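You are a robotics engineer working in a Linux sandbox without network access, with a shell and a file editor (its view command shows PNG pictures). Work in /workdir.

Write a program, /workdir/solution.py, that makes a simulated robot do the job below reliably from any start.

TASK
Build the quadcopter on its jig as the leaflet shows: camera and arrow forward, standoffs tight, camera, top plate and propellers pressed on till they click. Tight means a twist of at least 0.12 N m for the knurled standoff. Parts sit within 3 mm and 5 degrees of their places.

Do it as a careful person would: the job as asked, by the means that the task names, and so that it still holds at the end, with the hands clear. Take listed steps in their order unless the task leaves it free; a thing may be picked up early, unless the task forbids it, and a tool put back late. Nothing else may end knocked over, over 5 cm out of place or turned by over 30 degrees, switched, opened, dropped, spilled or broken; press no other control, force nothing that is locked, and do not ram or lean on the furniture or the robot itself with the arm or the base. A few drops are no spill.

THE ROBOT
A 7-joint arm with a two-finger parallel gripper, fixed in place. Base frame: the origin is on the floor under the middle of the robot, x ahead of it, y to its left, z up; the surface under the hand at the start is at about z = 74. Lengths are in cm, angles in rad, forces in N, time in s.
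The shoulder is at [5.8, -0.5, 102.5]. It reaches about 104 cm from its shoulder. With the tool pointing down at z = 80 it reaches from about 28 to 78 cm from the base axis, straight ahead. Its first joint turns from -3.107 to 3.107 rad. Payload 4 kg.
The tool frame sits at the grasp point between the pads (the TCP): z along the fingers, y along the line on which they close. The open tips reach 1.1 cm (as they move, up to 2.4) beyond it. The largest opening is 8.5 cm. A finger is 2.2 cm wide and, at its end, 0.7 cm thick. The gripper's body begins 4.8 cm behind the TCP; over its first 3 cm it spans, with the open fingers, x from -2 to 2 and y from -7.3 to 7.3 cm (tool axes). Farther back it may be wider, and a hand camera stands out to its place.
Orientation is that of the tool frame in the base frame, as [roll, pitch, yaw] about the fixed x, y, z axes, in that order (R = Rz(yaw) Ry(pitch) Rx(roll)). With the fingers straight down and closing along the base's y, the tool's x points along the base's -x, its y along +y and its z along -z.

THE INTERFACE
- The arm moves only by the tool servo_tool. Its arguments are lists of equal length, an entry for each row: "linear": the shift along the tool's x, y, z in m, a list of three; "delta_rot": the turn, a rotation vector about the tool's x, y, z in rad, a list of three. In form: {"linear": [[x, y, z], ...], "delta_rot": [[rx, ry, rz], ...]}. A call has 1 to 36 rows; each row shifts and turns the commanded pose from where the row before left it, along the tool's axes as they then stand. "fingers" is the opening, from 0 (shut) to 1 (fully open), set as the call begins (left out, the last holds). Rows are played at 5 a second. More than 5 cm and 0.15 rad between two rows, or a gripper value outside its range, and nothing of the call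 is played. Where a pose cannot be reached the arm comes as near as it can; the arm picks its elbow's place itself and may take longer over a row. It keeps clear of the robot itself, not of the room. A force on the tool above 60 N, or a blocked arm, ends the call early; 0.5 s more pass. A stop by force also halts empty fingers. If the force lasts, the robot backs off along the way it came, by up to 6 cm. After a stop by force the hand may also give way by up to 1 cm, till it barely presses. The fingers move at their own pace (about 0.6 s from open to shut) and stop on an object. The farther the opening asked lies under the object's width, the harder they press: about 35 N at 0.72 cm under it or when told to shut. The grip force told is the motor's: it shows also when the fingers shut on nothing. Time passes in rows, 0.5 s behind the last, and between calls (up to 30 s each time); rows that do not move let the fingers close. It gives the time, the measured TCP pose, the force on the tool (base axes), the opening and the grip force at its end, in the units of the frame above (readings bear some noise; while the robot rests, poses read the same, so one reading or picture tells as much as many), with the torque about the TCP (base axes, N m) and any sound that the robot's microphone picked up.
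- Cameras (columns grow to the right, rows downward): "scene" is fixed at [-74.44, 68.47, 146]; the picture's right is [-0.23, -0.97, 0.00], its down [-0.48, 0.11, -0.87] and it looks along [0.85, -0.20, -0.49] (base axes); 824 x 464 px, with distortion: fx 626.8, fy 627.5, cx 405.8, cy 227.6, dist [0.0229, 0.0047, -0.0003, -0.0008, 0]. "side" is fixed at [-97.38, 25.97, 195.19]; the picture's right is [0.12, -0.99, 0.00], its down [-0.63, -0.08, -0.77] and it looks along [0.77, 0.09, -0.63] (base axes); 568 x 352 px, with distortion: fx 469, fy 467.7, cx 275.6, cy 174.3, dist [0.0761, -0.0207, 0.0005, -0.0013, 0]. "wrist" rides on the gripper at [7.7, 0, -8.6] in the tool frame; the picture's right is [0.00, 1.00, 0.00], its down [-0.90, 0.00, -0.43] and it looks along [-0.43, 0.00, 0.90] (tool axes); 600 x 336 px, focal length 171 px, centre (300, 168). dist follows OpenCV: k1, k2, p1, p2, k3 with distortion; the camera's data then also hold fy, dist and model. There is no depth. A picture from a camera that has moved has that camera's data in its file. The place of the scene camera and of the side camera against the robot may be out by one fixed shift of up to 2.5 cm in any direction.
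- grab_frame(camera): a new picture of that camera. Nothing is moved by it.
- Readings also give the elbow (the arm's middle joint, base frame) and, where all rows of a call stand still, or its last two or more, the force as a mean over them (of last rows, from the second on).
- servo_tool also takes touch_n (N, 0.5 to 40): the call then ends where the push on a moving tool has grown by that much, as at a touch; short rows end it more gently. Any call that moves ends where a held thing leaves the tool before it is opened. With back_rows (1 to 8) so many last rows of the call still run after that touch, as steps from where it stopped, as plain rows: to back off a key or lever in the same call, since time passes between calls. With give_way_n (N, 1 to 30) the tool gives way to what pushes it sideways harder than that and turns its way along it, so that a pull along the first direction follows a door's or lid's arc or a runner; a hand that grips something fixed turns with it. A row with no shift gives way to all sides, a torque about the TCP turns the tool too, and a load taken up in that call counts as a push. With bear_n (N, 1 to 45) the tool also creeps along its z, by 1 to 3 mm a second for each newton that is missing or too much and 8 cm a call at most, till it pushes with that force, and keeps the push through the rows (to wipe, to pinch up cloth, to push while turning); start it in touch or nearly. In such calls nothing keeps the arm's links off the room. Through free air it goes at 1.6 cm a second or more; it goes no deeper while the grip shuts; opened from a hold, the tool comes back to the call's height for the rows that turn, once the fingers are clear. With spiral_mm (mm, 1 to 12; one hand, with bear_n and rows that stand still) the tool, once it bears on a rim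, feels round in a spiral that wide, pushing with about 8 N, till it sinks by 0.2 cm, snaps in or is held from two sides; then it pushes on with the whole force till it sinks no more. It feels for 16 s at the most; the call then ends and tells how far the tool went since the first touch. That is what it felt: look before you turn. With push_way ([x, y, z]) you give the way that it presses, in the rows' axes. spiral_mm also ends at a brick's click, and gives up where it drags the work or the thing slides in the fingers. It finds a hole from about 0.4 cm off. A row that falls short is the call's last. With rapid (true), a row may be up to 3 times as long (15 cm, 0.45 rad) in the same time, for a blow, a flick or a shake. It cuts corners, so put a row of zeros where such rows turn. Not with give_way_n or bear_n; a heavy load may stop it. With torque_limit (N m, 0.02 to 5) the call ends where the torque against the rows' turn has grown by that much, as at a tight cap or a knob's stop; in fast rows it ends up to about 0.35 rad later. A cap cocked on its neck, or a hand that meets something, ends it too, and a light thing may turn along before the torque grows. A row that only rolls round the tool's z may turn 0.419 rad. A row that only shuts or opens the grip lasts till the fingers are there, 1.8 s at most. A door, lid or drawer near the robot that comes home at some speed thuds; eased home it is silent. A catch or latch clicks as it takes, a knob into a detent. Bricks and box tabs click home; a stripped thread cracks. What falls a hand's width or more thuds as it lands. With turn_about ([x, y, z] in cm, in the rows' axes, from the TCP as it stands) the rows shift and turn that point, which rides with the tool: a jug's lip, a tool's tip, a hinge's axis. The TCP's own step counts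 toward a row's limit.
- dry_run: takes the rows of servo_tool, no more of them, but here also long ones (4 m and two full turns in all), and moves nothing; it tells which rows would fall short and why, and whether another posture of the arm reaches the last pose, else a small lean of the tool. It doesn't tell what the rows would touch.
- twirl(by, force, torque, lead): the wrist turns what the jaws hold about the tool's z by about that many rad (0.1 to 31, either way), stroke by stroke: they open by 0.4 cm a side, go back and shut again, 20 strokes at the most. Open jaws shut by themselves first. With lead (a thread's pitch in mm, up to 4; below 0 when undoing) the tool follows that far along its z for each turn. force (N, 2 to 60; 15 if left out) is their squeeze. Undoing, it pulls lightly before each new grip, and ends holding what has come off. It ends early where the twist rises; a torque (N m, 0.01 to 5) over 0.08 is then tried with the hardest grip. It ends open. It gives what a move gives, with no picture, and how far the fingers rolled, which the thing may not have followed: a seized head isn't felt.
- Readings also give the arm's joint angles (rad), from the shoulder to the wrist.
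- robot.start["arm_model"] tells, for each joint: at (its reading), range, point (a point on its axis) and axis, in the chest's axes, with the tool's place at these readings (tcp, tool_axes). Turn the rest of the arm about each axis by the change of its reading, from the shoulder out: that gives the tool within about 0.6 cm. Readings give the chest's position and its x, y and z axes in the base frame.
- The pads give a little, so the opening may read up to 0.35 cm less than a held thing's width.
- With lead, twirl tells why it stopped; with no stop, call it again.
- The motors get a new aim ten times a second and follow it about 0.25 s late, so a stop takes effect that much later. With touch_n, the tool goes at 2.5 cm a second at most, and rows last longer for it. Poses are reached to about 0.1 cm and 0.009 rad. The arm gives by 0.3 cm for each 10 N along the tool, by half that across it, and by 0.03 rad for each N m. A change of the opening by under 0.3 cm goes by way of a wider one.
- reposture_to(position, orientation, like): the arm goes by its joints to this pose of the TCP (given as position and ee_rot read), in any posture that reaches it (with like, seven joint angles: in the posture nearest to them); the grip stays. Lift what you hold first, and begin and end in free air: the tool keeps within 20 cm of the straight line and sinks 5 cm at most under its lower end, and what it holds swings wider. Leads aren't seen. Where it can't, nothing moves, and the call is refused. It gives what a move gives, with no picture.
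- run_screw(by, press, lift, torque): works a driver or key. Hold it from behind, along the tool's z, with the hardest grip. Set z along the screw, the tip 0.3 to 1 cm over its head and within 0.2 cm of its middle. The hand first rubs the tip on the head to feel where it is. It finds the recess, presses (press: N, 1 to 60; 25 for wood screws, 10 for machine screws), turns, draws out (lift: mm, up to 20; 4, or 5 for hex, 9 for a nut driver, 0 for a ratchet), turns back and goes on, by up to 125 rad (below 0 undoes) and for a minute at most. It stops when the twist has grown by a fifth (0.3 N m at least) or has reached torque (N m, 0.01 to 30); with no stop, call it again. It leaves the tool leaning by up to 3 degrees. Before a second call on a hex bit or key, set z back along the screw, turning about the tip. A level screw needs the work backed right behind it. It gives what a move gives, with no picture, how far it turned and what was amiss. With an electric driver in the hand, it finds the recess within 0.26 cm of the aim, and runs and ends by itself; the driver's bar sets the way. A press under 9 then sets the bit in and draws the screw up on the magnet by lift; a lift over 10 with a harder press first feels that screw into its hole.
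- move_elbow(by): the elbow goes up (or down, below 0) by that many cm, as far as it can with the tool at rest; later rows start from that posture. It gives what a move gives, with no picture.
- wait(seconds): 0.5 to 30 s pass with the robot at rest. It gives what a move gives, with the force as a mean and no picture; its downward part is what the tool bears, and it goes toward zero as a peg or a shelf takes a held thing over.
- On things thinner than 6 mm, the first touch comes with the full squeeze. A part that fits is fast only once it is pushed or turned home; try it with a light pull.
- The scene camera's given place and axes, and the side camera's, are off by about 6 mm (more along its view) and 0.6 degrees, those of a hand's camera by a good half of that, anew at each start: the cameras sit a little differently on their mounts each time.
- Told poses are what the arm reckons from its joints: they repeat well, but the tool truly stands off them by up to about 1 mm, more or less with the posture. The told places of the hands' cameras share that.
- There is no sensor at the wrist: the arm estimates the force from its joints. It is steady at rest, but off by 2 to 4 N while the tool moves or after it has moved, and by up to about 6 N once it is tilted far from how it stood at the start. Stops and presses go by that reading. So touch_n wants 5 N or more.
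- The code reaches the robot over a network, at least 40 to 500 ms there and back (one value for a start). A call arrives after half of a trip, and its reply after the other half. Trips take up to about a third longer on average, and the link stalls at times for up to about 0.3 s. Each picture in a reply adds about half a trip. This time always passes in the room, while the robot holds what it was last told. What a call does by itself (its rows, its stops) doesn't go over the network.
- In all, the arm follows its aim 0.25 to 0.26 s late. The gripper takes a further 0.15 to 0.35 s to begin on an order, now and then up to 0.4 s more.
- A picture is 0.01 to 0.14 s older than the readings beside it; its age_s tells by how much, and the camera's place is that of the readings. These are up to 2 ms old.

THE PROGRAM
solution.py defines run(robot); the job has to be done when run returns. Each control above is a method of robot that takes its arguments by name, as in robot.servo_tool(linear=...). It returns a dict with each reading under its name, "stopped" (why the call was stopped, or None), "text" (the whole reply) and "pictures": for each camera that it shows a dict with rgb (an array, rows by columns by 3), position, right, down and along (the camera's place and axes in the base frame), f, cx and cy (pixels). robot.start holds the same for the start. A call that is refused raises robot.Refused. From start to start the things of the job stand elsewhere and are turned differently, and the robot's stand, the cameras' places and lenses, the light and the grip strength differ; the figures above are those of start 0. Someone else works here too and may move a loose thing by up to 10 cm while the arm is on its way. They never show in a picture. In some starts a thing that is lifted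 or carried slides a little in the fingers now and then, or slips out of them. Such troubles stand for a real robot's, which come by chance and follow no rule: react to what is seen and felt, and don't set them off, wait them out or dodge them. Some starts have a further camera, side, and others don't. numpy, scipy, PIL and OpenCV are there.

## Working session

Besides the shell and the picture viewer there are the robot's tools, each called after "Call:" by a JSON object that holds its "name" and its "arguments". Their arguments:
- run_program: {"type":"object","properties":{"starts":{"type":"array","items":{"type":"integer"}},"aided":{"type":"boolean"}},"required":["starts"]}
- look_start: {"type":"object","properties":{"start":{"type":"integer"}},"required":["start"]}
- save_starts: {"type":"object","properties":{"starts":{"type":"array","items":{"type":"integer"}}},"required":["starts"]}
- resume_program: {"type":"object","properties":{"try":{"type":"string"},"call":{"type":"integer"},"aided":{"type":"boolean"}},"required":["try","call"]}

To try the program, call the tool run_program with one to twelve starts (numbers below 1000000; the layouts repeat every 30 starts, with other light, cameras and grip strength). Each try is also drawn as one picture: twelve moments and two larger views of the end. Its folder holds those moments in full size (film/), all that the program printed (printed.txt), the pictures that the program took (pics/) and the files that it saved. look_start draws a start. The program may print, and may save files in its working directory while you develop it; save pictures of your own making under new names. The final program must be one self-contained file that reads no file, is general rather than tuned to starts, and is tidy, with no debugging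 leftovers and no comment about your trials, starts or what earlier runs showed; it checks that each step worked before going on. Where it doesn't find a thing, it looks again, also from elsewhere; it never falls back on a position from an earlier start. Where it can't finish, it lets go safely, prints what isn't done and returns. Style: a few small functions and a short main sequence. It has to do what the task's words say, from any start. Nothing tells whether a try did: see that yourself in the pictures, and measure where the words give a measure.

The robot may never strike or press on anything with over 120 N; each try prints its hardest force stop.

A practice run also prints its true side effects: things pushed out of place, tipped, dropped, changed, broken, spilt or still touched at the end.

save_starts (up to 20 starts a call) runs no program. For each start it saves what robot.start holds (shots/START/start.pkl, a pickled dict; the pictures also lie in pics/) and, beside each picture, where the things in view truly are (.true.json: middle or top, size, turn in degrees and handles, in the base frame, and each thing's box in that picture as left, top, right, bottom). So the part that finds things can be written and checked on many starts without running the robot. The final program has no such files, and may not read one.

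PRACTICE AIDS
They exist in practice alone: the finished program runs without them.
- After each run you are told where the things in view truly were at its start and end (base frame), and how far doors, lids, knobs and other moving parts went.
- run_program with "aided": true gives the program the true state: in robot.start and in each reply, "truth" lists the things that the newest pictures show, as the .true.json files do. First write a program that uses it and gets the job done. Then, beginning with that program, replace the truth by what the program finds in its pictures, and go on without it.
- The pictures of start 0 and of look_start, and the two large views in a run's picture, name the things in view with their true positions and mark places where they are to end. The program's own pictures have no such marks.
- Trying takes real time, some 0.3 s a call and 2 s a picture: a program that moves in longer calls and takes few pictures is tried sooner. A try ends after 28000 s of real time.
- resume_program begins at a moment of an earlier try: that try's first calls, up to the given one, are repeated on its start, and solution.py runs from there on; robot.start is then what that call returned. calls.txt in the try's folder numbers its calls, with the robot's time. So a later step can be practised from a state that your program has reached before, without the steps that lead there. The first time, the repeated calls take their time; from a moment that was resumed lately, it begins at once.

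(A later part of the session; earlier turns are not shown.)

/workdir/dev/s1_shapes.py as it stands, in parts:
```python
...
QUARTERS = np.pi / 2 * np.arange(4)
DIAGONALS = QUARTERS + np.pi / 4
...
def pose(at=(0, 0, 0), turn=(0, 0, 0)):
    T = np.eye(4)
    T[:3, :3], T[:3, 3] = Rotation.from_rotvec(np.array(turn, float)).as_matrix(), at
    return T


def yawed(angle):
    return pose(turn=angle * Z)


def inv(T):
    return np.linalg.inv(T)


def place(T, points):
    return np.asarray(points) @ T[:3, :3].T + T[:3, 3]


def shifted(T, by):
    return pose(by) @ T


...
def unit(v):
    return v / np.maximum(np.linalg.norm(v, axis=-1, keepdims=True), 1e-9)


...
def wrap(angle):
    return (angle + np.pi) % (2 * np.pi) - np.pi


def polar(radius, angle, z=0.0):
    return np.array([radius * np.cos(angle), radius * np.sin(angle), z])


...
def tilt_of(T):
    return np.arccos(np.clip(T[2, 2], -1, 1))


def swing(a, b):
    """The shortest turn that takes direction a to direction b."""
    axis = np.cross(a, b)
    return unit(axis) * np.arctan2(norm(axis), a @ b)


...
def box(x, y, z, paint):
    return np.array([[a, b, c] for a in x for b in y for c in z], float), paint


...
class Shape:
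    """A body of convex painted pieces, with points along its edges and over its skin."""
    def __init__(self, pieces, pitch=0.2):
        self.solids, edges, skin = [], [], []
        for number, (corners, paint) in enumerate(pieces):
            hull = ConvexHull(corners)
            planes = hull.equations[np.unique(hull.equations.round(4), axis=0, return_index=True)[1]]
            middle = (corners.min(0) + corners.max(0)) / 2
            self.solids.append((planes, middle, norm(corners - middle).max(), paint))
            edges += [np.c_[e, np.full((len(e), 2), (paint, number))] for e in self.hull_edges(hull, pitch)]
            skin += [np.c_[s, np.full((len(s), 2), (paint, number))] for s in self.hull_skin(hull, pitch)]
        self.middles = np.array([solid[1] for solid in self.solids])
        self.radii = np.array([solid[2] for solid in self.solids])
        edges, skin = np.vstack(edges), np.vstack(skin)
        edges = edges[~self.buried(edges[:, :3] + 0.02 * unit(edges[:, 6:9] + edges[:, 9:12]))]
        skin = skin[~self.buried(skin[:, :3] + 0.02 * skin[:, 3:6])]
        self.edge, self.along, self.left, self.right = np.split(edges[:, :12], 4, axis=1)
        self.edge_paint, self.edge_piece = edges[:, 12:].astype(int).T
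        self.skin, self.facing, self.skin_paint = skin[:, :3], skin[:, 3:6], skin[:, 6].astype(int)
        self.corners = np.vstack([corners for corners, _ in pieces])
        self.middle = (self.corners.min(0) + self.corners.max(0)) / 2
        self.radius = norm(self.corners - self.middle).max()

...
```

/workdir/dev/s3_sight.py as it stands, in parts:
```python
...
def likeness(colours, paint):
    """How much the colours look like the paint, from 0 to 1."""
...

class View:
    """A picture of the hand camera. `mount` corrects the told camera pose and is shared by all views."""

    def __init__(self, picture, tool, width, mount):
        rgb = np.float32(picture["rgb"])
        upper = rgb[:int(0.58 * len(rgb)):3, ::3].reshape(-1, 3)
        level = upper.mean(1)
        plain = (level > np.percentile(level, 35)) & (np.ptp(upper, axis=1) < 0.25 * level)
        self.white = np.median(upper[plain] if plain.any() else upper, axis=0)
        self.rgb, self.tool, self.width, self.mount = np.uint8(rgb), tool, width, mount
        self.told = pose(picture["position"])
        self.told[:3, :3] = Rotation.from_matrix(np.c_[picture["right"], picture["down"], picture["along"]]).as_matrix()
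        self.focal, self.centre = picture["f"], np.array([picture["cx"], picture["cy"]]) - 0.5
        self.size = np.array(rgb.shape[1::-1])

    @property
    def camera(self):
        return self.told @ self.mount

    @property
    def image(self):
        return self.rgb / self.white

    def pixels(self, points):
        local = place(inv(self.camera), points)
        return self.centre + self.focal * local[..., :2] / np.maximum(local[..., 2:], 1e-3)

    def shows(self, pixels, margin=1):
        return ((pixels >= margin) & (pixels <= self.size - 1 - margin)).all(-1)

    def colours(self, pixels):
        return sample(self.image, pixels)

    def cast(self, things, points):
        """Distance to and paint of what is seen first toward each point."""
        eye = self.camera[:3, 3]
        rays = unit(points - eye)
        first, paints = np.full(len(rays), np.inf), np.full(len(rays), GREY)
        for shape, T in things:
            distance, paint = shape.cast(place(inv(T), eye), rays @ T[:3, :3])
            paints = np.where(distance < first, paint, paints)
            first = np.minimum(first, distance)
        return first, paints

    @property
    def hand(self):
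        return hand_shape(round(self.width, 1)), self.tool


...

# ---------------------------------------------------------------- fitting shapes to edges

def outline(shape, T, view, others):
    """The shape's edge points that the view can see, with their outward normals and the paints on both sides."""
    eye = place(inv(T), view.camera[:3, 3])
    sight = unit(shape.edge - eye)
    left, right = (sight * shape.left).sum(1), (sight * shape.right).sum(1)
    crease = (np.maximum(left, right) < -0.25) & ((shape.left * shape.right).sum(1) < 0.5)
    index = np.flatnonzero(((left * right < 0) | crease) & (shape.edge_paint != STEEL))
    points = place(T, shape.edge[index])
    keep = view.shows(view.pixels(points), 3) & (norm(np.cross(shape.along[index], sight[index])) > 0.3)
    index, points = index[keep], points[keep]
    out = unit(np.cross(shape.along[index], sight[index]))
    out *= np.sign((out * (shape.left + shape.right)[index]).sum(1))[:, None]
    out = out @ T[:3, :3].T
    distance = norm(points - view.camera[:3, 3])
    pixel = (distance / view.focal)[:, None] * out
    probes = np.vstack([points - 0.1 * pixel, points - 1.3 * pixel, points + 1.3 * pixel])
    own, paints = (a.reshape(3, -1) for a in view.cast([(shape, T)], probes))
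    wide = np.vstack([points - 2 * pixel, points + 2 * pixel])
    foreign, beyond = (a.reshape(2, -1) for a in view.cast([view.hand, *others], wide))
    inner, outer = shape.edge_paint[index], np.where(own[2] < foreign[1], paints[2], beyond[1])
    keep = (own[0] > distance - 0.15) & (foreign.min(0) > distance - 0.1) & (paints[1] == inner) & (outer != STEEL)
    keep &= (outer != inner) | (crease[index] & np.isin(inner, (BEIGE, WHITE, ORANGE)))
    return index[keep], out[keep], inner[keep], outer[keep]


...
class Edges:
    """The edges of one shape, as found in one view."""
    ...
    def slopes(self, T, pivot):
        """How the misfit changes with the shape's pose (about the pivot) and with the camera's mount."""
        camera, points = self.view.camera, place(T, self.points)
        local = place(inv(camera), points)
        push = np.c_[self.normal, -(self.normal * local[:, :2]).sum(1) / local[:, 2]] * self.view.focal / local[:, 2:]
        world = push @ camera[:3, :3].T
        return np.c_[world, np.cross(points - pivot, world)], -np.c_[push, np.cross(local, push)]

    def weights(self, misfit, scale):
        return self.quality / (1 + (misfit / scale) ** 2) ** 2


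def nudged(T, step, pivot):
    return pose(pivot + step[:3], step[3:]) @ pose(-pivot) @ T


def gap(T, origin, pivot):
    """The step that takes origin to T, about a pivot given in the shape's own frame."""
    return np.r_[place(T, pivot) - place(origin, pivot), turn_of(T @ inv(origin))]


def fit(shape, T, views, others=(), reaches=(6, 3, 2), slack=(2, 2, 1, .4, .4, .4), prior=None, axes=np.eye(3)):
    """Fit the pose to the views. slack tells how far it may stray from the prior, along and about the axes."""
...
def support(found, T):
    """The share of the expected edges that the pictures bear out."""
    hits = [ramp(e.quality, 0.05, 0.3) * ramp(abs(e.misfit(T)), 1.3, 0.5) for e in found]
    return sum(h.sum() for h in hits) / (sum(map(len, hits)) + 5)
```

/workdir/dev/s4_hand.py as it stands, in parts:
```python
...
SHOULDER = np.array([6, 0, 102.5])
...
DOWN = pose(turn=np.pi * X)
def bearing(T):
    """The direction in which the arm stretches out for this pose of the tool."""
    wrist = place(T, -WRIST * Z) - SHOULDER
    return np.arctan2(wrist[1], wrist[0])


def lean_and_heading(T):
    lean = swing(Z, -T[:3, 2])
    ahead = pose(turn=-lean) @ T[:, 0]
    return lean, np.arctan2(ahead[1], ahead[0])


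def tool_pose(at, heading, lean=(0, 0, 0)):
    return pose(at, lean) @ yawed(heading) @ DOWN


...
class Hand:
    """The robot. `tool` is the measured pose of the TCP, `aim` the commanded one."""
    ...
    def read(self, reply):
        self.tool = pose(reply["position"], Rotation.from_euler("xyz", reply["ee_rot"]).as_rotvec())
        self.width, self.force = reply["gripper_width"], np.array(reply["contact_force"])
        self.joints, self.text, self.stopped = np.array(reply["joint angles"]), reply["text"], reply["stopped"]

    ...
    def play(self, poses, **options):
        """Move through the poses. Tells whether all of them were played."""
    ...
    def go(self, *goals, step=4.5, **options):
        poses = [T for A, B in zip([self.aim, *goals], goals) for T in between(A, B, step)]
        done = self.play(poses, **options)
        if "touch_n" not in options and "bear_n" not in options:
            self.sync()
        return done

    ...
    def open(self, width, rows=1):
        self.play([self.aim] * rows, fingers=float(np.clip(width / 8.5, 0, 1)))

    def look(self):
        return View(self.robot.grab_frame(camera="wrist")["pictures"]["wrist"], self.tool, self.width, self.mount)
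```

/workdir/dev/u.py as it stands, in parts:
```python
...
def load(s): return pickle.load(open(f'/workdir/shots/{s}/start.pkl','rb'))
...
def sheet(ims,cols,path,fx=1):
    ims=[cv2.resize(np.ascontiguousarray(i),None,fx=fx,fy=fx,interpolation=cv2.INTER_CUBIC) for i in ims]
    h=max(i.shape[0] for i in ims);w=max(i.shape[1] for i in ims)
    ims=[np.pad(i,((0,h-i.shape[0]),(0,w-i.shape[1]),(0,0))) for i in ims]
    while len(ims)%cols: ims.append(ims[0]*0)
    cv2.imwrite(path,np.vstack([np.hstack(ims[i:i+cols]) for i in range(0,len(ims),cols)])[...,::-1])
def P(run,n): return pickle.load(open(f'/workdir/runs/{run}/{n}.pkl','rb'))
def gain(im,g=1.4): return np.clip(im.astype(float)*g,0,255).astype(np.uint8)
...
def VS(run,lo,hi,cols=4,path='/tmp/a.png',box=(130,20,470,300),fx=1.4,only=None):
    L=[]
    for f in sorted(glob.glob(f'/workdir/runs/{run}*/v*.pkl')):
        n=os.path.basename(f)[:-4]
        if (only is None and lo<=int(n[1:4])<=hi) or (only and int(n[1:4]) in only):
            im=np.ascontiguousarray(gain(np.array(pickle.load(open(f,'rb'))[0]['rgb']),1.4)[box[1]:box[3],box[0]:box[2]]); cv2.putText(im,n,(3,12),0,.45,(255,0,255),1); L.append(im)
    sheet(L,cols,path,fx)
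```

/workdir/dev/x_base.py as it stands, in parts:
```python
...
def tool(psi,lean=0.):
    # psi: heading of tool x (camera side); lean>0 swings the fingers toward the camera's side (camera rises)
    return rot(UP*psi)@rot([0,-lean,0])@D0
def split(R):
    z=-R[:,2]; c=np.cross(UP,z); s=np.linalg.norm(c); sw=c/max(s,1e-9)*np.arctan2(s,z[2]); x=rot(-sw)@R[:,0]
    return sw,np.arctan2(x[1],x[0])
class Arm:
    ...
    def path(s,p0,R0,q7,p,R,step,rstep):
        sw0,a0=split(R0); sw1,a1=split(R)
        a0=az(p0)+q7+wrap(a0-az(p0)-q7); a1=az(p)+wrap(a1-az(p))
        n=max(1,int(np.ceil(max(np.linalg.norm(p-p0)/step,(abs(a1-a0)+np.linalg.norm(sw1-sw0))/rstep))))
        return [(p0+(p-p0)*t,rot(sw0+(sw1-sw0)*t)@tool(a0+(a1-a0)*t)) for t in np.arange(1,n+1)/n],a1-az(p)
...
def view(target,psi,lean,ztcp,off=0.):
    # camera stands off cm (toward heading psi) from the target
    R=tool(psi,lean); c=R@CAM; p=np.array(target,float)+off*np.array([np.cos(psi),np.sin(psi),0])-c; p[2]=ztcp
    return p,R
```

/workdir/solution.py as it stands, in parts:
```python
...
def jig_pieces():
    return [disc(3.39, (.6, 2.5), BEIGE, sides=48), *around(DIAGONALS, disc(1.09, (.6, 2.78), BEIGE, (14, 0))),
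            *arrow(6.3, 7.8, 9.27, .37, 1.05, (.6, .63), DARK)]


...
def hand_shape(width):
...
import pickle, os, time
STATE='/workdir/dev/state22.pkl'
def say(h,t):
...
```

View /tmp/a.png

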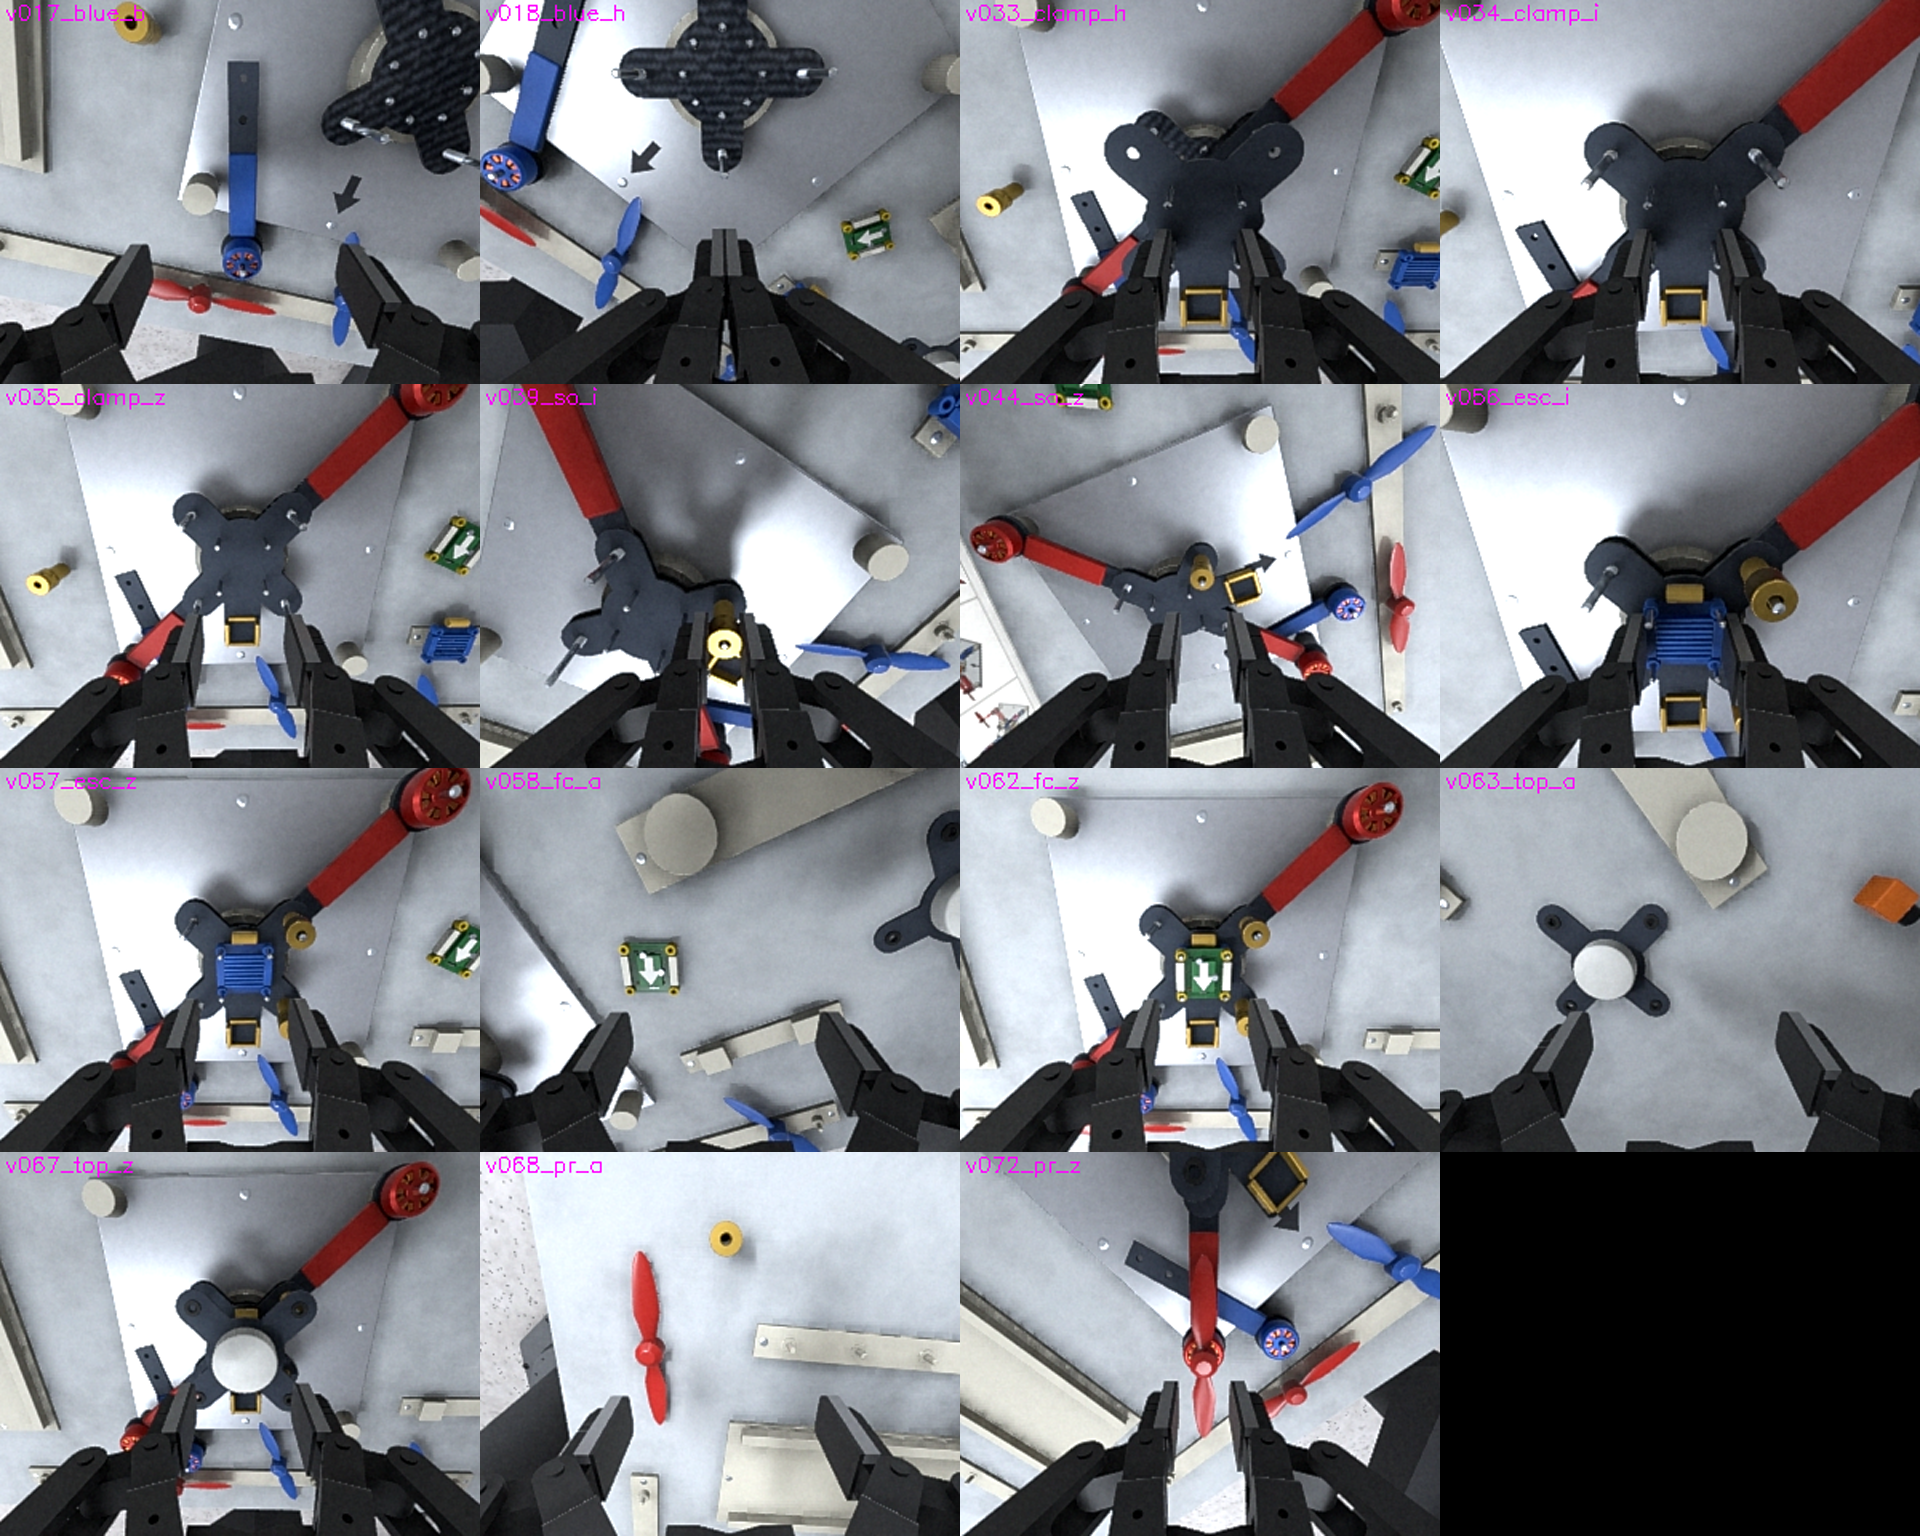

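```bash
cd /workdir; ls -l --time-style=full-iso runs/009_start22/v00[1]* runs/009_start22/v03[9]* runs/009_start22/v044* runs/009_start22/v072* | cut -c30-; tail -12 runs/009_start22/calls.txt; cd dev
cat > /tmp/x.py <<'E'
def run(robot):
    h=Hand(robot); print(h.text)
    for n in(8,15,25,35,45):
        h.play([h.aim]*6,bear_n=n); print(n,h.tool[2,3],h.force,[l for l in h.text.split('\n') if not l.startswith(('time_s','position','ee_rot','contact_f','ft_t','gripper_w','grip_f','joint','elbow','chest'))])
    h.aim=h.tool
    for z in(1.3,.2,.2,.2,.2,.2):
        h.play([shifted(h.aim,z*Z)]); print('pull',h.tool[2,3],h.force,h.width,h.stopped,[(t['centre']) for t in robot.grab_frame(camera='wrist')['truth'] if t['name']=='red propeller'])
E
cat s1_shapes.py s2_parts.py s3_sight.py s4_hand.py /tmp/x.py > ../solution.py
```

```text
52 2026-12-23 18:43:25.591279443 +0000 runs/009_start22/v001_jig.pkl
52 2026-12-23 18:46:53.107086071 +0000 runs/009_start22/v039_so_i.pkl
52 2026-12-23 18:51:47.416384389 +0000 runs/009_start22/v044_so_z.pkl
52 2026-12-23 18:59:18.125342425 +0000 runs/009_start22/v072_pr_z.pkl
219 725.0 s servo_tool
220 726.2 s servo_tool
221 728.1 s servo_tool
222 733.5 s servo_tool
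223 733.8 s grab_frame
224 734.9 s servo_tool
225 736.5 s servo_tool
226 739.2 s servo_tool
227 739.5 s grab_frame
228 741.5 s servo_tool
229 742.7 s servo_tool
230 743.0 s grab_frame
```

```bash
cd /workdir/dev; python3 - <<'E'
import sys; sys.path.insert(0,'.')
from u import *
for s in range(30):
    o=load(s); print(s,np.round(o['joint angles'],1),np.round(o['position']),np.round(o['chest position'],1)[2],end=' | ' if s%2==0 else '\n')
E
```

```text
0 [-0.4  0.6 -0.9  1.4  0.5  1.4  2.6] [ 54.   6. 102.] 102.5 | 1 [ 0.1  0.3 -0.5  1.4  0.1  1.5  2.5] [ 42.  18. 109.] 102.5
2 [ 1.6  0.2 -0.   1.6  0.   1.4  1.5] [  3.  38. 109.] 102.5 | 3 [ 1.   0.3 -0.   1.6  0.   1.2  2.1] [ 29.  36. 101.] 102.5
4 [-0.2  0.4 -0.8  1.4  0.3  1.5  2.5] [ 48.  15. 107.] 102.5 | 5 [ 1.1  0.3 -0.   1.6  0.   1.3  2. ] [ 25.  39. 102.] 102.5
6 [ 0.4  0.5  0.8  1.4 -0.4  1.3 -2.8] [ 54.  -3. 100.] 102.5 | 7 [ 0.9  0.3 -0.1  1.6  0.   1.3  2.1] [ 29.  35. 104.] 102.5
8 [-0.4  0.4 -1.1  1.5  0.4  1.4  2.4] [ 44.  15. 106.] 102.5 | 9 [-0.2  0.4 -0.8  1.6  0.3  1.2  2.5] [ 45.  15. 100.] 102.5
10 [ 0.6  0.5 -0.1  1.2  0.1  1.4  2.4] [ 45.  34. 103.] 102.5 | 11 [-0.5  0.4 -1.   1.5  0.4  1.4  2.5] [ 46.  10. 106.] 102.5
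12 [ 0.9  0.3 -0.   1.4  0.   1.5  2.2] [ 31.  34. 109.] 102.5 | 13 [ 0.7  0.3 -0.1  1.6  0.   1.2  2.3] [ 36.  29. 101.] 102.5
14 [ 2.2 -0.7  1.4  1.5  0.7  1.7  2.4] [ 46.  -2. 109.] 102.5 | 15 [ 0.4  0.3 -0.3  1.5  0.1  1.4  2.4] [ 38.  25. 107.] 102.5
16 [ 1.1  0.3 -0.   1.5  0.   1.3  2.1] [ 27.  39. 104.] 102.5 | 17 [ 0.6  0.4 -0.1  1.2  0.   1.5  2.4] [ 44.  31. 108.] 102.5
18 [ 1.3  0.3 -0.1  1.4  0.   1.4  1.7] [ 14.  44. 105.] 102.5 | 19 [-0.6  0.4  0.1  1.5 -0.1  1.2 -2.4] [ 41. -31. 100.] 102.5
20 [-0.8  0.4 -1.4  1.6  0.4  1.4  2.6] [ 43.   4. 106.] 102.5 | 21 [ 1.2  0.3 -0.   1.5  0.   1.3  1.9] [ 19.  42. 105.] 102.5
22 [ 1.1  0.3 -0.   1.5  0.   1.3  2.1] [ 26.  37. 105.] 102.5 | 23 [ 1.6  0.3  0.   1.4 -0.   1.4  1.6] [  8.  45. 107.] 102.5
24 [ 0.5  0.3 -0.3  1.6  0.1  1.2  2.4] [ 39.  27. 101.] 102.5 | 25 [1.5 0.3 0.  1.4 0.  1.4 1.6] [  9.  45. 104.] 102.5
26 [-0.   0.3 -0.6  1.6  0.2  1.3  2.6] [ 43.  16. 105.] 102.5 | 27 [-0.1  0.3 -0.7  1.8  0.2  1.2  2.5] [ 39.  17. 100.] 102.5
28 [-0.6  0.3 -1.1  1.6  0.2  1.4  2.6] [ 40.  11. 107.] 102.5 | 29 [ 1.6  0.3 -0.   1.4 -0.   1.5  1.5] [  3.  42. 109.] 102.5
```

```bash
cd /workdir/dev; python3 - <<'E'
s=open('s3_sight.py').read()
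a=s.index("class View:"); b=s.index("# ---------------------------------------------------------------- fitting")
s=s[:a]+'''class View:
    """A picture of the hand camera. `mount` corrects the told camera pose and is shared by all views."""

    def __init__(self, picture, tool, width, mount, bench=None):
        self.rgb, self.tool, self.mount = np.uint8(picture["rgb"]), tool, mount
        self.hand = hand_shape(round(width, 1)), tool
        self.told = pose(picture["position"])
        self.told[:3, :3] = Rotation.from_matrix(np.c_[picture["right"], picture["down"], picture["along"]]).as_matrix()
        self.focal, self.centre = picture["f"], np.array([picture["cx"], picture["cy"]]) - 0.5
        self.size = np.array(self.rgb.shape[1::-1])
        self.open = self.cover([self.hand], margin=3) == 0
        colours = self.rgb[self.open if bench is None else self.open & (self.cover([bench]) > 0)][::7]
        colours = np.float32(colours if len(colours) > 300 else self.rgb[self.open][::7])
        level = colours.mean(1)
        plain = (level >= np.percentile(level, 30)) & (np.ptp(colours, axis=1) < 0.25 * level)
        self.white = np.median(colours[plain] if plain.any() else colours, axis=0) + 1
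        self.maps = {}

    @property
    def camera(self):
        return self.told @ self.mount

    @property
    def eye(self):
        return self.camera[:3, 3]

    def pixels(self, points):
        local = place(inv(self.camera), points)
        return self.centre + self.focal * local[..., :2] / np.maximum(local[..., 2:], 0.3)

    def shows(self, pixels, margin=1):
        return ((pixels >= margin) & (pixels <= self.size - 1 - margin)).all(-1)

    def colours(self, pixels):
        grid = np.float32(pixels).reshape(len(pixels), -1, 2)
        rgb = cv2.remap(self.rgb, grid, None, cv2.INTER_LINEAR, borderMode=cv2.BORDER_REPLICATE)
        return rgb.reshape(pixels.shape[:-1] + (3,)) / self.white

    def lookup(self, image, points):
        """The image's values where the points appear, 0 outside the picture."""
        pixels = self.pixels(points)
        column, row = np.moveaxis(np.clip(pixels + 0.5, 0, self.size - 1).astype(int), -1, 0)
        return image[row, column] * self.shows(pixels)

    def like(self, paint):
        if paint not in self.maps:
            self.maps[paint] = np.float16(likeness(self.rgb / self.white, paint))
        return np.float32(self.maps[paint])

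    def cover(self, things, paint=None, margin=0):
        """The pixels that the things (or their pieces of one paint) take up."""
        mask = np.zeros(self.size[::-1], np.uint8)
        for shape, T in things:
            for corners, its_paint in shape.pieces:
                if paint in (None, its_paint):
                    outline = np.int32(np.clip(self.pixels(place(T, corners)), -3e4, 3e4).round())
                    cv2.fillConvexPoly(mask, cv2.convexHull(outline), 1)
        return cv2.dilate(mask, np.ones((2 * margin + 1,) * 2))

    def cast(self, things, points):
        """Distance to and paint of what is seen first toward each point."""
        rays = unit(points - self.eye)
        first, paints = np.full(len(rays), np.inf), np.full(len(rays), GREY)
        for shape, T in things:
            distance, paint = shape.cast(place(inv(T), self.eye), rays @ T[:3, :3])
            paints = np.where(distance < first, paint, paints)
            first = np.minimum(first, distance)
        return first, paints


'''+s[b:]
s=s.replace("view.camera[:3, 3]","view.eye")
open('s3_sight.py','w').write(s)
s=open('s1_shapes.py').read()
s=s.replace("self.solids, edges, skin = [], [], []","self.pieces, self.solids, edges, skin = pieces, [], [], []")
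open('s1_shapes.py','w').write(s)
s=open('s4_hand.py').read()
a=s.index("    def look(self):")
s=s[:a]+'''    def look(self, bench=None):
        reply = self.robot.grab_frame(camera="wrist")
        keep(reply, self)  #dev
        return View(reply["pictures"]["wrist"], self.tool, self.width, self.mount, bench)

    def unfold(self, goal):
        """Go to the goal with the elbow up and the arm in one plane."""
        like = [bearing(goal), 0.4, 0, 1.4, 0, 1.3, wrap(lean_and_heading(goal)[1] - bearing(goal))]
        angles = Rotation.from_matrix(goal[:3, :3]).as_euler("xyz")
        try:
            self.read(self.robot.reposture_to(position=goal[:3, 3].tolist(), orientation=angles.tolist(), like=like))
            self.aim = self.tool
        except self.robot.Refused:
            note('refused')  #dev
            self.go(goal)
'''
open('s4_hand.py','w').write(s)
E
cat > s0_dev.py <<'E'
import pickle as _pk, time as _tm  #dev
_N = [0, '']  #dev
def note(*a): print(f'[{_N[0]}]', *a, flush=True)  #dev
def fm(g): return '[' + ' '.join('%.1f' % x for x in np.r_[g[:3] * 10, np.degrees(g[3:])]) + ']'  #dev
def fp(T): return '(%.1f %.1f %.2f y%.0f t%.0f)' % (*T[:3, 3], np.degrees(np.arctan2(T[1, 0], T[0, 0])), np.degrees(tilt_of(T)))  #dev
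def extra(h): return ' / '.join(l for l in h.text.split('\n') if not l.startswith(('time_s', 'position', 'ee_rot', 'contact_f', 'ft_t', 'gripper_w', 'grip_f', 'joint', 'elbow', 'chest', 'mean f'))).split('; the commanded')[0].replace('the force on the tool changed by as much as was asked', 'TOUCH')[:250]  #dev
def keep(reply, h):  #dev
    _N[0] += 1; p = dict(reply['pictures']['wrist']); p['rgb'] = cv2.imencode('.png', np.uint8(p['rgb']))[1]  #dev
    _pk.dump((p, h.tool, h.width, h.mount.copy(), reply.get('truth')), open(f'v{_N[0]:03d}.pkl', 'wb'))  #dev
E
cat > s5_find.py <<'E'


# ---------------------------------------------------------------- finding the jig

BENCH_HEIGHT = 74.0
JIG = Shape(jig_pieces(), 0.25)
BENCH = Shape([box((-20, 16), (-52, 52), (-1, 0), GREY)], 20)
LENS, LINE_OF_SIGHT = np.array([7.7, 0, -8.6]), np.array([-0.43, 0, 0.9])


def over(radius, azimuth, z, roll):
    """The tool pointing down, placed about the shoulder."""
    return tool_pose(SHOULDER * [1, 1, 0] + polar(radius, azimuth, z), azimuth + roll)


def facing(point, heading, lean, z):
    """The tool at height z, with the point in the middle of its picture."""
    T = tool_pose((0, 0, 0), heading) @ pose(turn=lean * Y)
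    lens, sight = place(T, LENS), place(T, LINE_OF_SIGHT)
    return shifted(T, point + sight * (z + lens[2] - point[2]) / sight[2] - lens)


def spots(image, radius):
    """How much a round spot stands out from its surroundings."""
    span = np.arange(-int(radius) - 5, int(radius) + 6)
    away = np.hypot(*np.meshgrid(span, span))
    inner, ring = away < radius - 0.5, (away > radius + 1) & (away < radius + 5)
    return cv2.filter2D(image, -1, inner / inner.sum() - ring / ring.sum())


def peaks(image, apart, count):
    rows, columns = np.nonzero(image >= cv2.dilate(image, np.ones((apart, apart))))
    order = np.argsort(-image[rows, columns])[:count]
    return list(zip(rows[order], columns[order]))


def find_jig(view, cell=0.3):
    """The hub and its four posts are yellower than what is round them; the arrow tells the front."""
    span = np.arange(-50, 50, cell)
    grid = np.dstack([*np.meshgrid(view.eye[0] + span, view.eye[1] + span), np.full((len(span),) * 2, BENCH_HEIGHT + 2.6)])
    colours = view.colours(view.pixels(grid))
    yellow = (colours[..., :2].min(-1) - colours[..., 2]) / (colours.max(-1) + 0.2) * view.lookup(view.open, grid)
    yellow = np.float32(np.clip(yellow, -0.03, 0.13))
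    hubs = spots(yellow, 3.4 / cell)
    posts = np.pad(cv2.dilate(spots(yellow, 1.1 / cell), np.ones((3, 3))), 50)
    angles = np.arange(0, np.pi / 2, 0.015)[:, None] + DIAGONALS
    down, right = (np.int32((14 / cell * f(angles)).round()) + 50 for f in (np.sin, np.cos))
    guesses = []
    for row, column in peaks(hubs, 9, 20):
        scores = posts[row + down, column + right].clip(0).sum(1) + 2 * hubs[row, column]
        guesses.append((scores.max(), pose(grid[row, column] - 2.6 * Z, (angles[scores.argmax(), 0] - np.pi / 4) * Z)))
    fits = [fit(JIG, T, [view], slack=(1, 1, 1, .02, .02, .1))[0] for _, T in sorted(guesses, key=lambda g: -g[0])[:3]]
    turned = [T @ yawed(quarter) for T in fits for quarter in QUARTERS]
    shares = [support([Edges(JIG, T, view, (), 2)], T) for T in turned]
    best = np.argmax([share + 0.03 * T[:3, 0] @ unit(SHOULDER - T[:3, 3]) for share, T in zip(shares, turned)])
    note('jig', np.round(shares, 2), fp(turned[best]))  #dev
    return turned[best] if shares[best] > 0.3 else None


def calibrate(jig, views):
    """Fit the jig's pose and the camera's mount together."""
    mount = views[0].mount
    for reach in (12, 9, 7, 5, 4, 3, 2, 2):
        H, g = np.diag([1, 1, 1, 1e6, 1e6, 1, 1, 1, 1, 1e3, 1e3, 1e3]), np.zeros(12)
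        g[3:5] = 1e6 * swing(Z, jig[:3, 2])[:2]
        found = [Edges(JIG, jig, view, (), reach) for view in views]
        for edges in found:
            misfit, J = edges.misfit(jig), np.hstack(edges.slopes(jig, jig[:3, 3]))
            weighted = J.T * edges.weights(misfit, 0.6 * reach)
            H, g = H + weighted @ J, g + weighted @ misfit
        step = -np.linalg.solve(H, g)
        jig, mount[:] = nudged(jig, step[:6], jig[:3, 3]), mount @ pose(step[6:9], step[9:])
    note('calibrated', fp(jig), fm(gap(mount, np.eye(4), np.zeros(3))), [round(support([e], jig), 2) for e in found])  #dev
    return jig, support(found, jig)


def locate_jig(hand):
    hand.unfold(over(42, 0.35, 104, 0))
    for radius, azimuth in ((42, .35), (46, .8), (44, -.2), (52, .35), (46, 1.3), (46, -.8)):
        hand.go(over(radius, azimuth, 104, 0), fingers=1)
        views = [hand.look()]
        jig = find_jig(views[0])
        if jig is None:
            continue
        ahead = bearing(jig @ DOWN)
        for roll, lean, z in ((0, -.3, 17), (-1.3, .35, 18), (-2.4, -.45, 13), (0, 0, 13), (1.3, .35, 18), (2.4, -.45, 13)):
            hand.go(facing(place(jig, 2.5 * Z), ahead + roll, lean, jig[2, 3] + z))
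            views.append(hand.look((BENCH, jig)))
        jig, share = calibrate(jig, views)
        if share > 0.35:
            return jig, views
        hand.mount[:] = np.eye(4)
        hand.go(shifted(hand.aim, 15 * Z))
    return None, []
E
cat > /tmp/x.py <<'E'
def run(robot):
    hand=Hand(robot); jig,views=locate_jig(hand); note(hand.joints)
    _pk.dump((jig,hand.mount),open('jig.pkl','wb')); ahead=bearing(jig@DOWN)
    hand.go(shifted(hand.aim,8*Z))
    for a in np.linspace(1.1,-1.1,9):
        hand.go(over(52,ahead+a,95,1.57)); hand.look()
    for a in np.linspace(-1.,1.,6):
        hand.go(over(60,ahead+a,99,0)); hand.look()
    note(hand.joints)
E
cat > mk.sh <<'E'
#!/bin/bash
# mk.sh [extra.py] : dev build ; mk.sh final : strip dev lines
cd /workdir/dev
if [ "$1" = final ]; then cat s[1-9]_*.py | grep -v '#dev$' > ../solution.py; else cat s1_*.py s0_dev.py s[2-9]_*.py $1 > ../solution.py; fi
python3 -c "import ast;ast.parse(open('../solution.py').read())" && wc -l ../solution.py
E
chmod +x mk.sh; ./mk.sh /tmp/x.py
cat > lib.py <<'E'
import sys,glob,os,pickle,json,time; sys.path.insert(0,'/workdir/dev')
from u import sheet,gain,truth,P
for f in ['s1_shapes.py','s0_dev.py']+sorted(os.path.basename(f) for f in glob.glob('/workdir/dev/s[2-9]_*.py')): exec(compile(open('/workdir/dev/'+f).read(),f,'exec'))
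np.set_printoptions(precision=2,suppress=True,linewidth=200)
def rd(run,start=None): return sorted(glob.glob(f'/workdir/runs/{run}*'+(f'_start{start}' if start is not None else '')))[-1]
def raw(d,n):
    p,tool,w,m,tr=pickle.load(open(f'{d}/v{n:03d}.pkl','rb')); p['rgb']=cv2.imdecode(p['rgb'],1); return p,tool,w,m,tr
def lv(d,n,mount=None,bench=None):
    p,tool,w,m,tr=raw(d,n); v=View(p,tool,w,m if mount is None else mount,bench); v.truth=tr; v.n=n; return v
def pics(d,ns,cols=4,box=(150,40,450,280),fx=1.5,path='/tmp/a.png'):
    L=[]
    for n in ns:
        im=np.ascontiguousarray(gain(raw(d,n)[0]['rgb'],1.35)[box[1]:box[3],box[0]:box[2]]); cv2.putText(im,str(n),(3,14),0,.5,(255,0,255),1); L.append(im)
    sheet(L,cols,path,fx)
E
cat > /tmp/t.py <<'E'
from lib import *
for s in(0,4,14,21):
  for i in(2,3):
    p=P(f'006_start{s}',f'h{i}'); T=np.eye(4);T[:3,:3]=p['R'];T[:3,3]=p['p']; t=time.time(); v=View(p,T,p['w'],np.eye(4)); find_jig(v); print(time.time()-t)
im=gain(v.rgb); im[~v.open]//=2; im[~v.open,0]+=60; sheet([im],1,'/tmp/a.png',1.5)
E
PYTHONPATH=. python3 /tmp/t.py
```

```text
653 ../solution.pyTraceback (most recent call last):
  File "/tmp/t.py", line 1, in <module>
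    from lib import *
  File "/workdir/dev/lib.py", line 2, in <module>
    from u import sheet,gain,truth,P
  File "/workdir/dev/u.py", line 1, in <module>
    import pickle, json, numpy as np, cv2
ModuleNotFoundError: No module named 'cv2'
```

View /tmp/a.png

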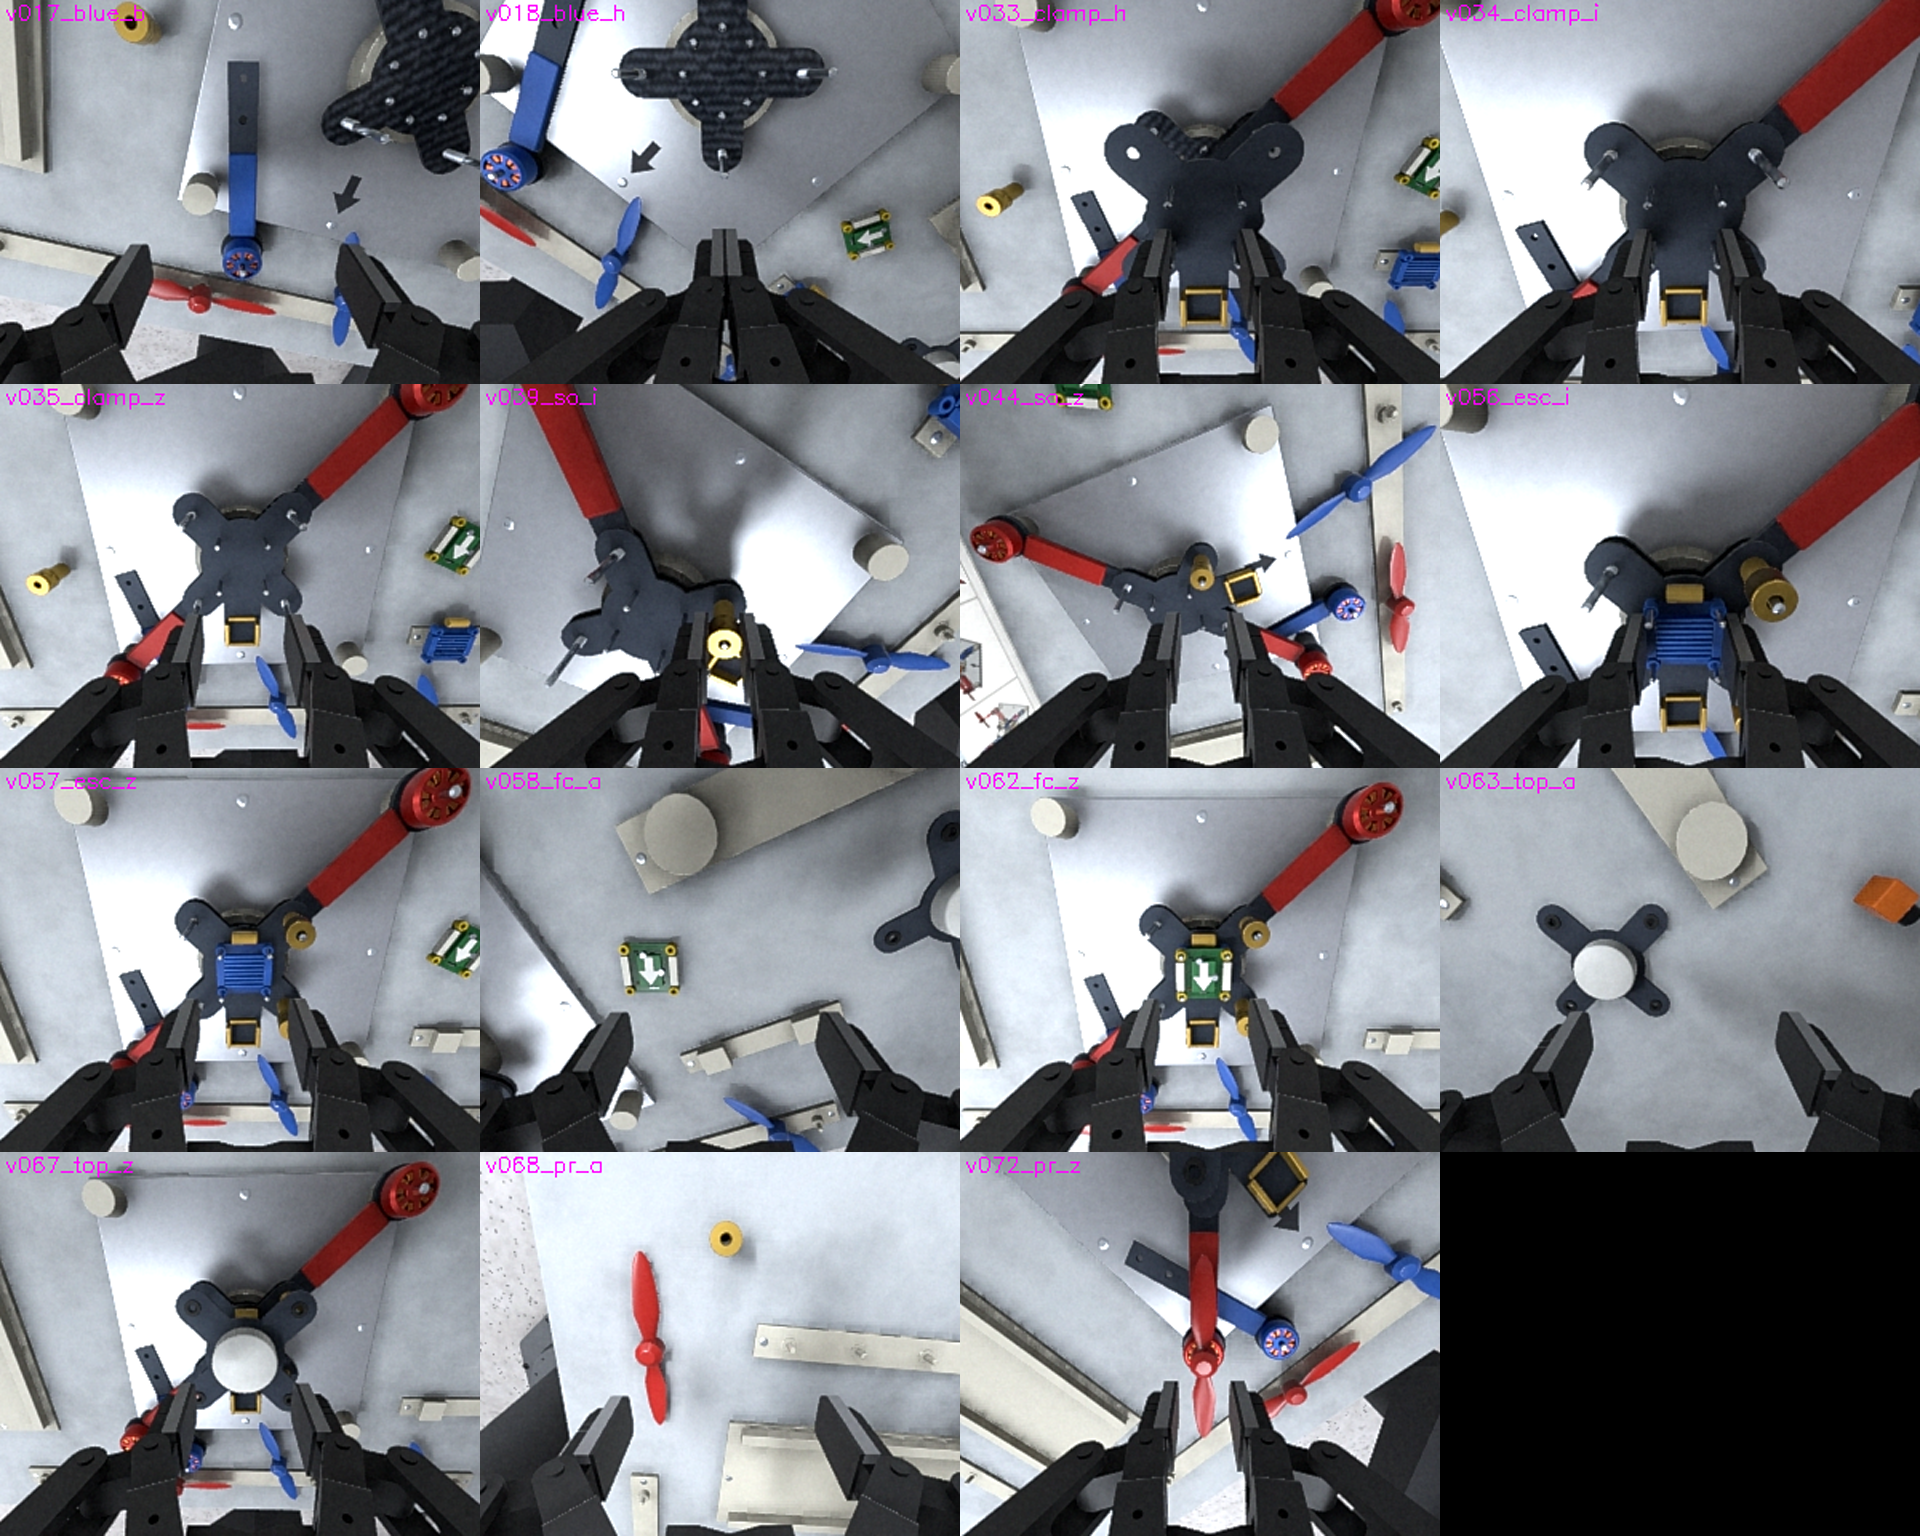

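```bash
cd /workdir/dev
cp /tmp/t.py t.py; python3 t.py
```

```text
[0] jig [0.13 0.13 0.13 0.13 0.08 0.04 0.04 0.04 0.11 0.11 0.12 0.11] (75.7 19.2 73.04 y177 t1)
0.17371296882629395
[0] jig [0.54 0.53 0.69 0.55 0.11 0.12 0.14 0.11 0.05 0.05 0.06 0.05] (47.0 40.2 74.31 y-135 t0)
0.13321638107299805
[0] jig [0.67 0.82 0.79 0.67 0.12 0.13 0.17 0.13 0.15 0.16 0.16 0.16] (51.5 -15.1 73.84 y180 t0)
0.1383066177368164
[0] jig [0.11 0.11 0.14 0.11 0.16 0.17 0.17 0.16 0.13 0.13 0.15 0.13] (42.3 10.6 75.60 y-140 t1)
0.12616539001464844
[0] jig [0.72 0.74 0.89 0.74 0.09 0.09 0.09 0.11 0.08 0.09 0.08 0.08] (51.3 -0.2 74.60 y-180 t0)
0.11821532249450684
[0] jig [0.52 0.45 0.61 0.44 0.06 0.06 0.06 0.06 0.12 0.11 0.11 0.11] (51.5 -0.3 74.70 y-180 t0)
0.14688754081726074
[0] jig [0.47 0.57 0.65 0.46 0.09 0.11 0.11 0.09 0.   0.   0.   0.01] (51.2 36.9 73.94 y-135 t0)
0.15174102783203125
[0] jig [0.63 0.62 0.78 0.62 0.01 0.01 0.02 0.01 0.06 0.09 0.05 0.05] (51.3 37.1 73.90 y-135 t0)
0.14046239852905273
```

```bash
cd /workdir/dev; python3 - <<'E'
s=open('s5_find.py').read()
a=s.index("    turned = [T @ yawed(quarter)"); b=s.index("def calibrate")
s=s[:a]+'''    jig, share = max((front(T, [view]) for T in fits), key=lambda found: found[1])
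    note('jig', round(share, 2), fp(jig))  #dev
    return jig if share > 0.3 else None


def front(jig, views):
    """Turn the jig's pose so that the arrow fits. Where the arrow is hidden, the front is toward the robot."""
    turned = [jig @ yawed(quarter) for quarter in QUARTERS]
    shares = [support([Edges(JIG, T, view, (), 2) for view in views], T) for T in turned]
    best = np.argmax([share + 0.06 * T[:3, 0] @ unit(SHOULDER - T[:3, 3]) for share, T in zip(shares, turned)])
    return turned[best], shares[best]


'''+s[b:]
s=s.replace("    return jig, support(found, jig)","    return front(jig, views)").replace("; the arrow tells the front","")
open('s5_find.py','w').write(s)
E
./mk.sh /tmp/x.py
```

```text
659 ../solution.py
```

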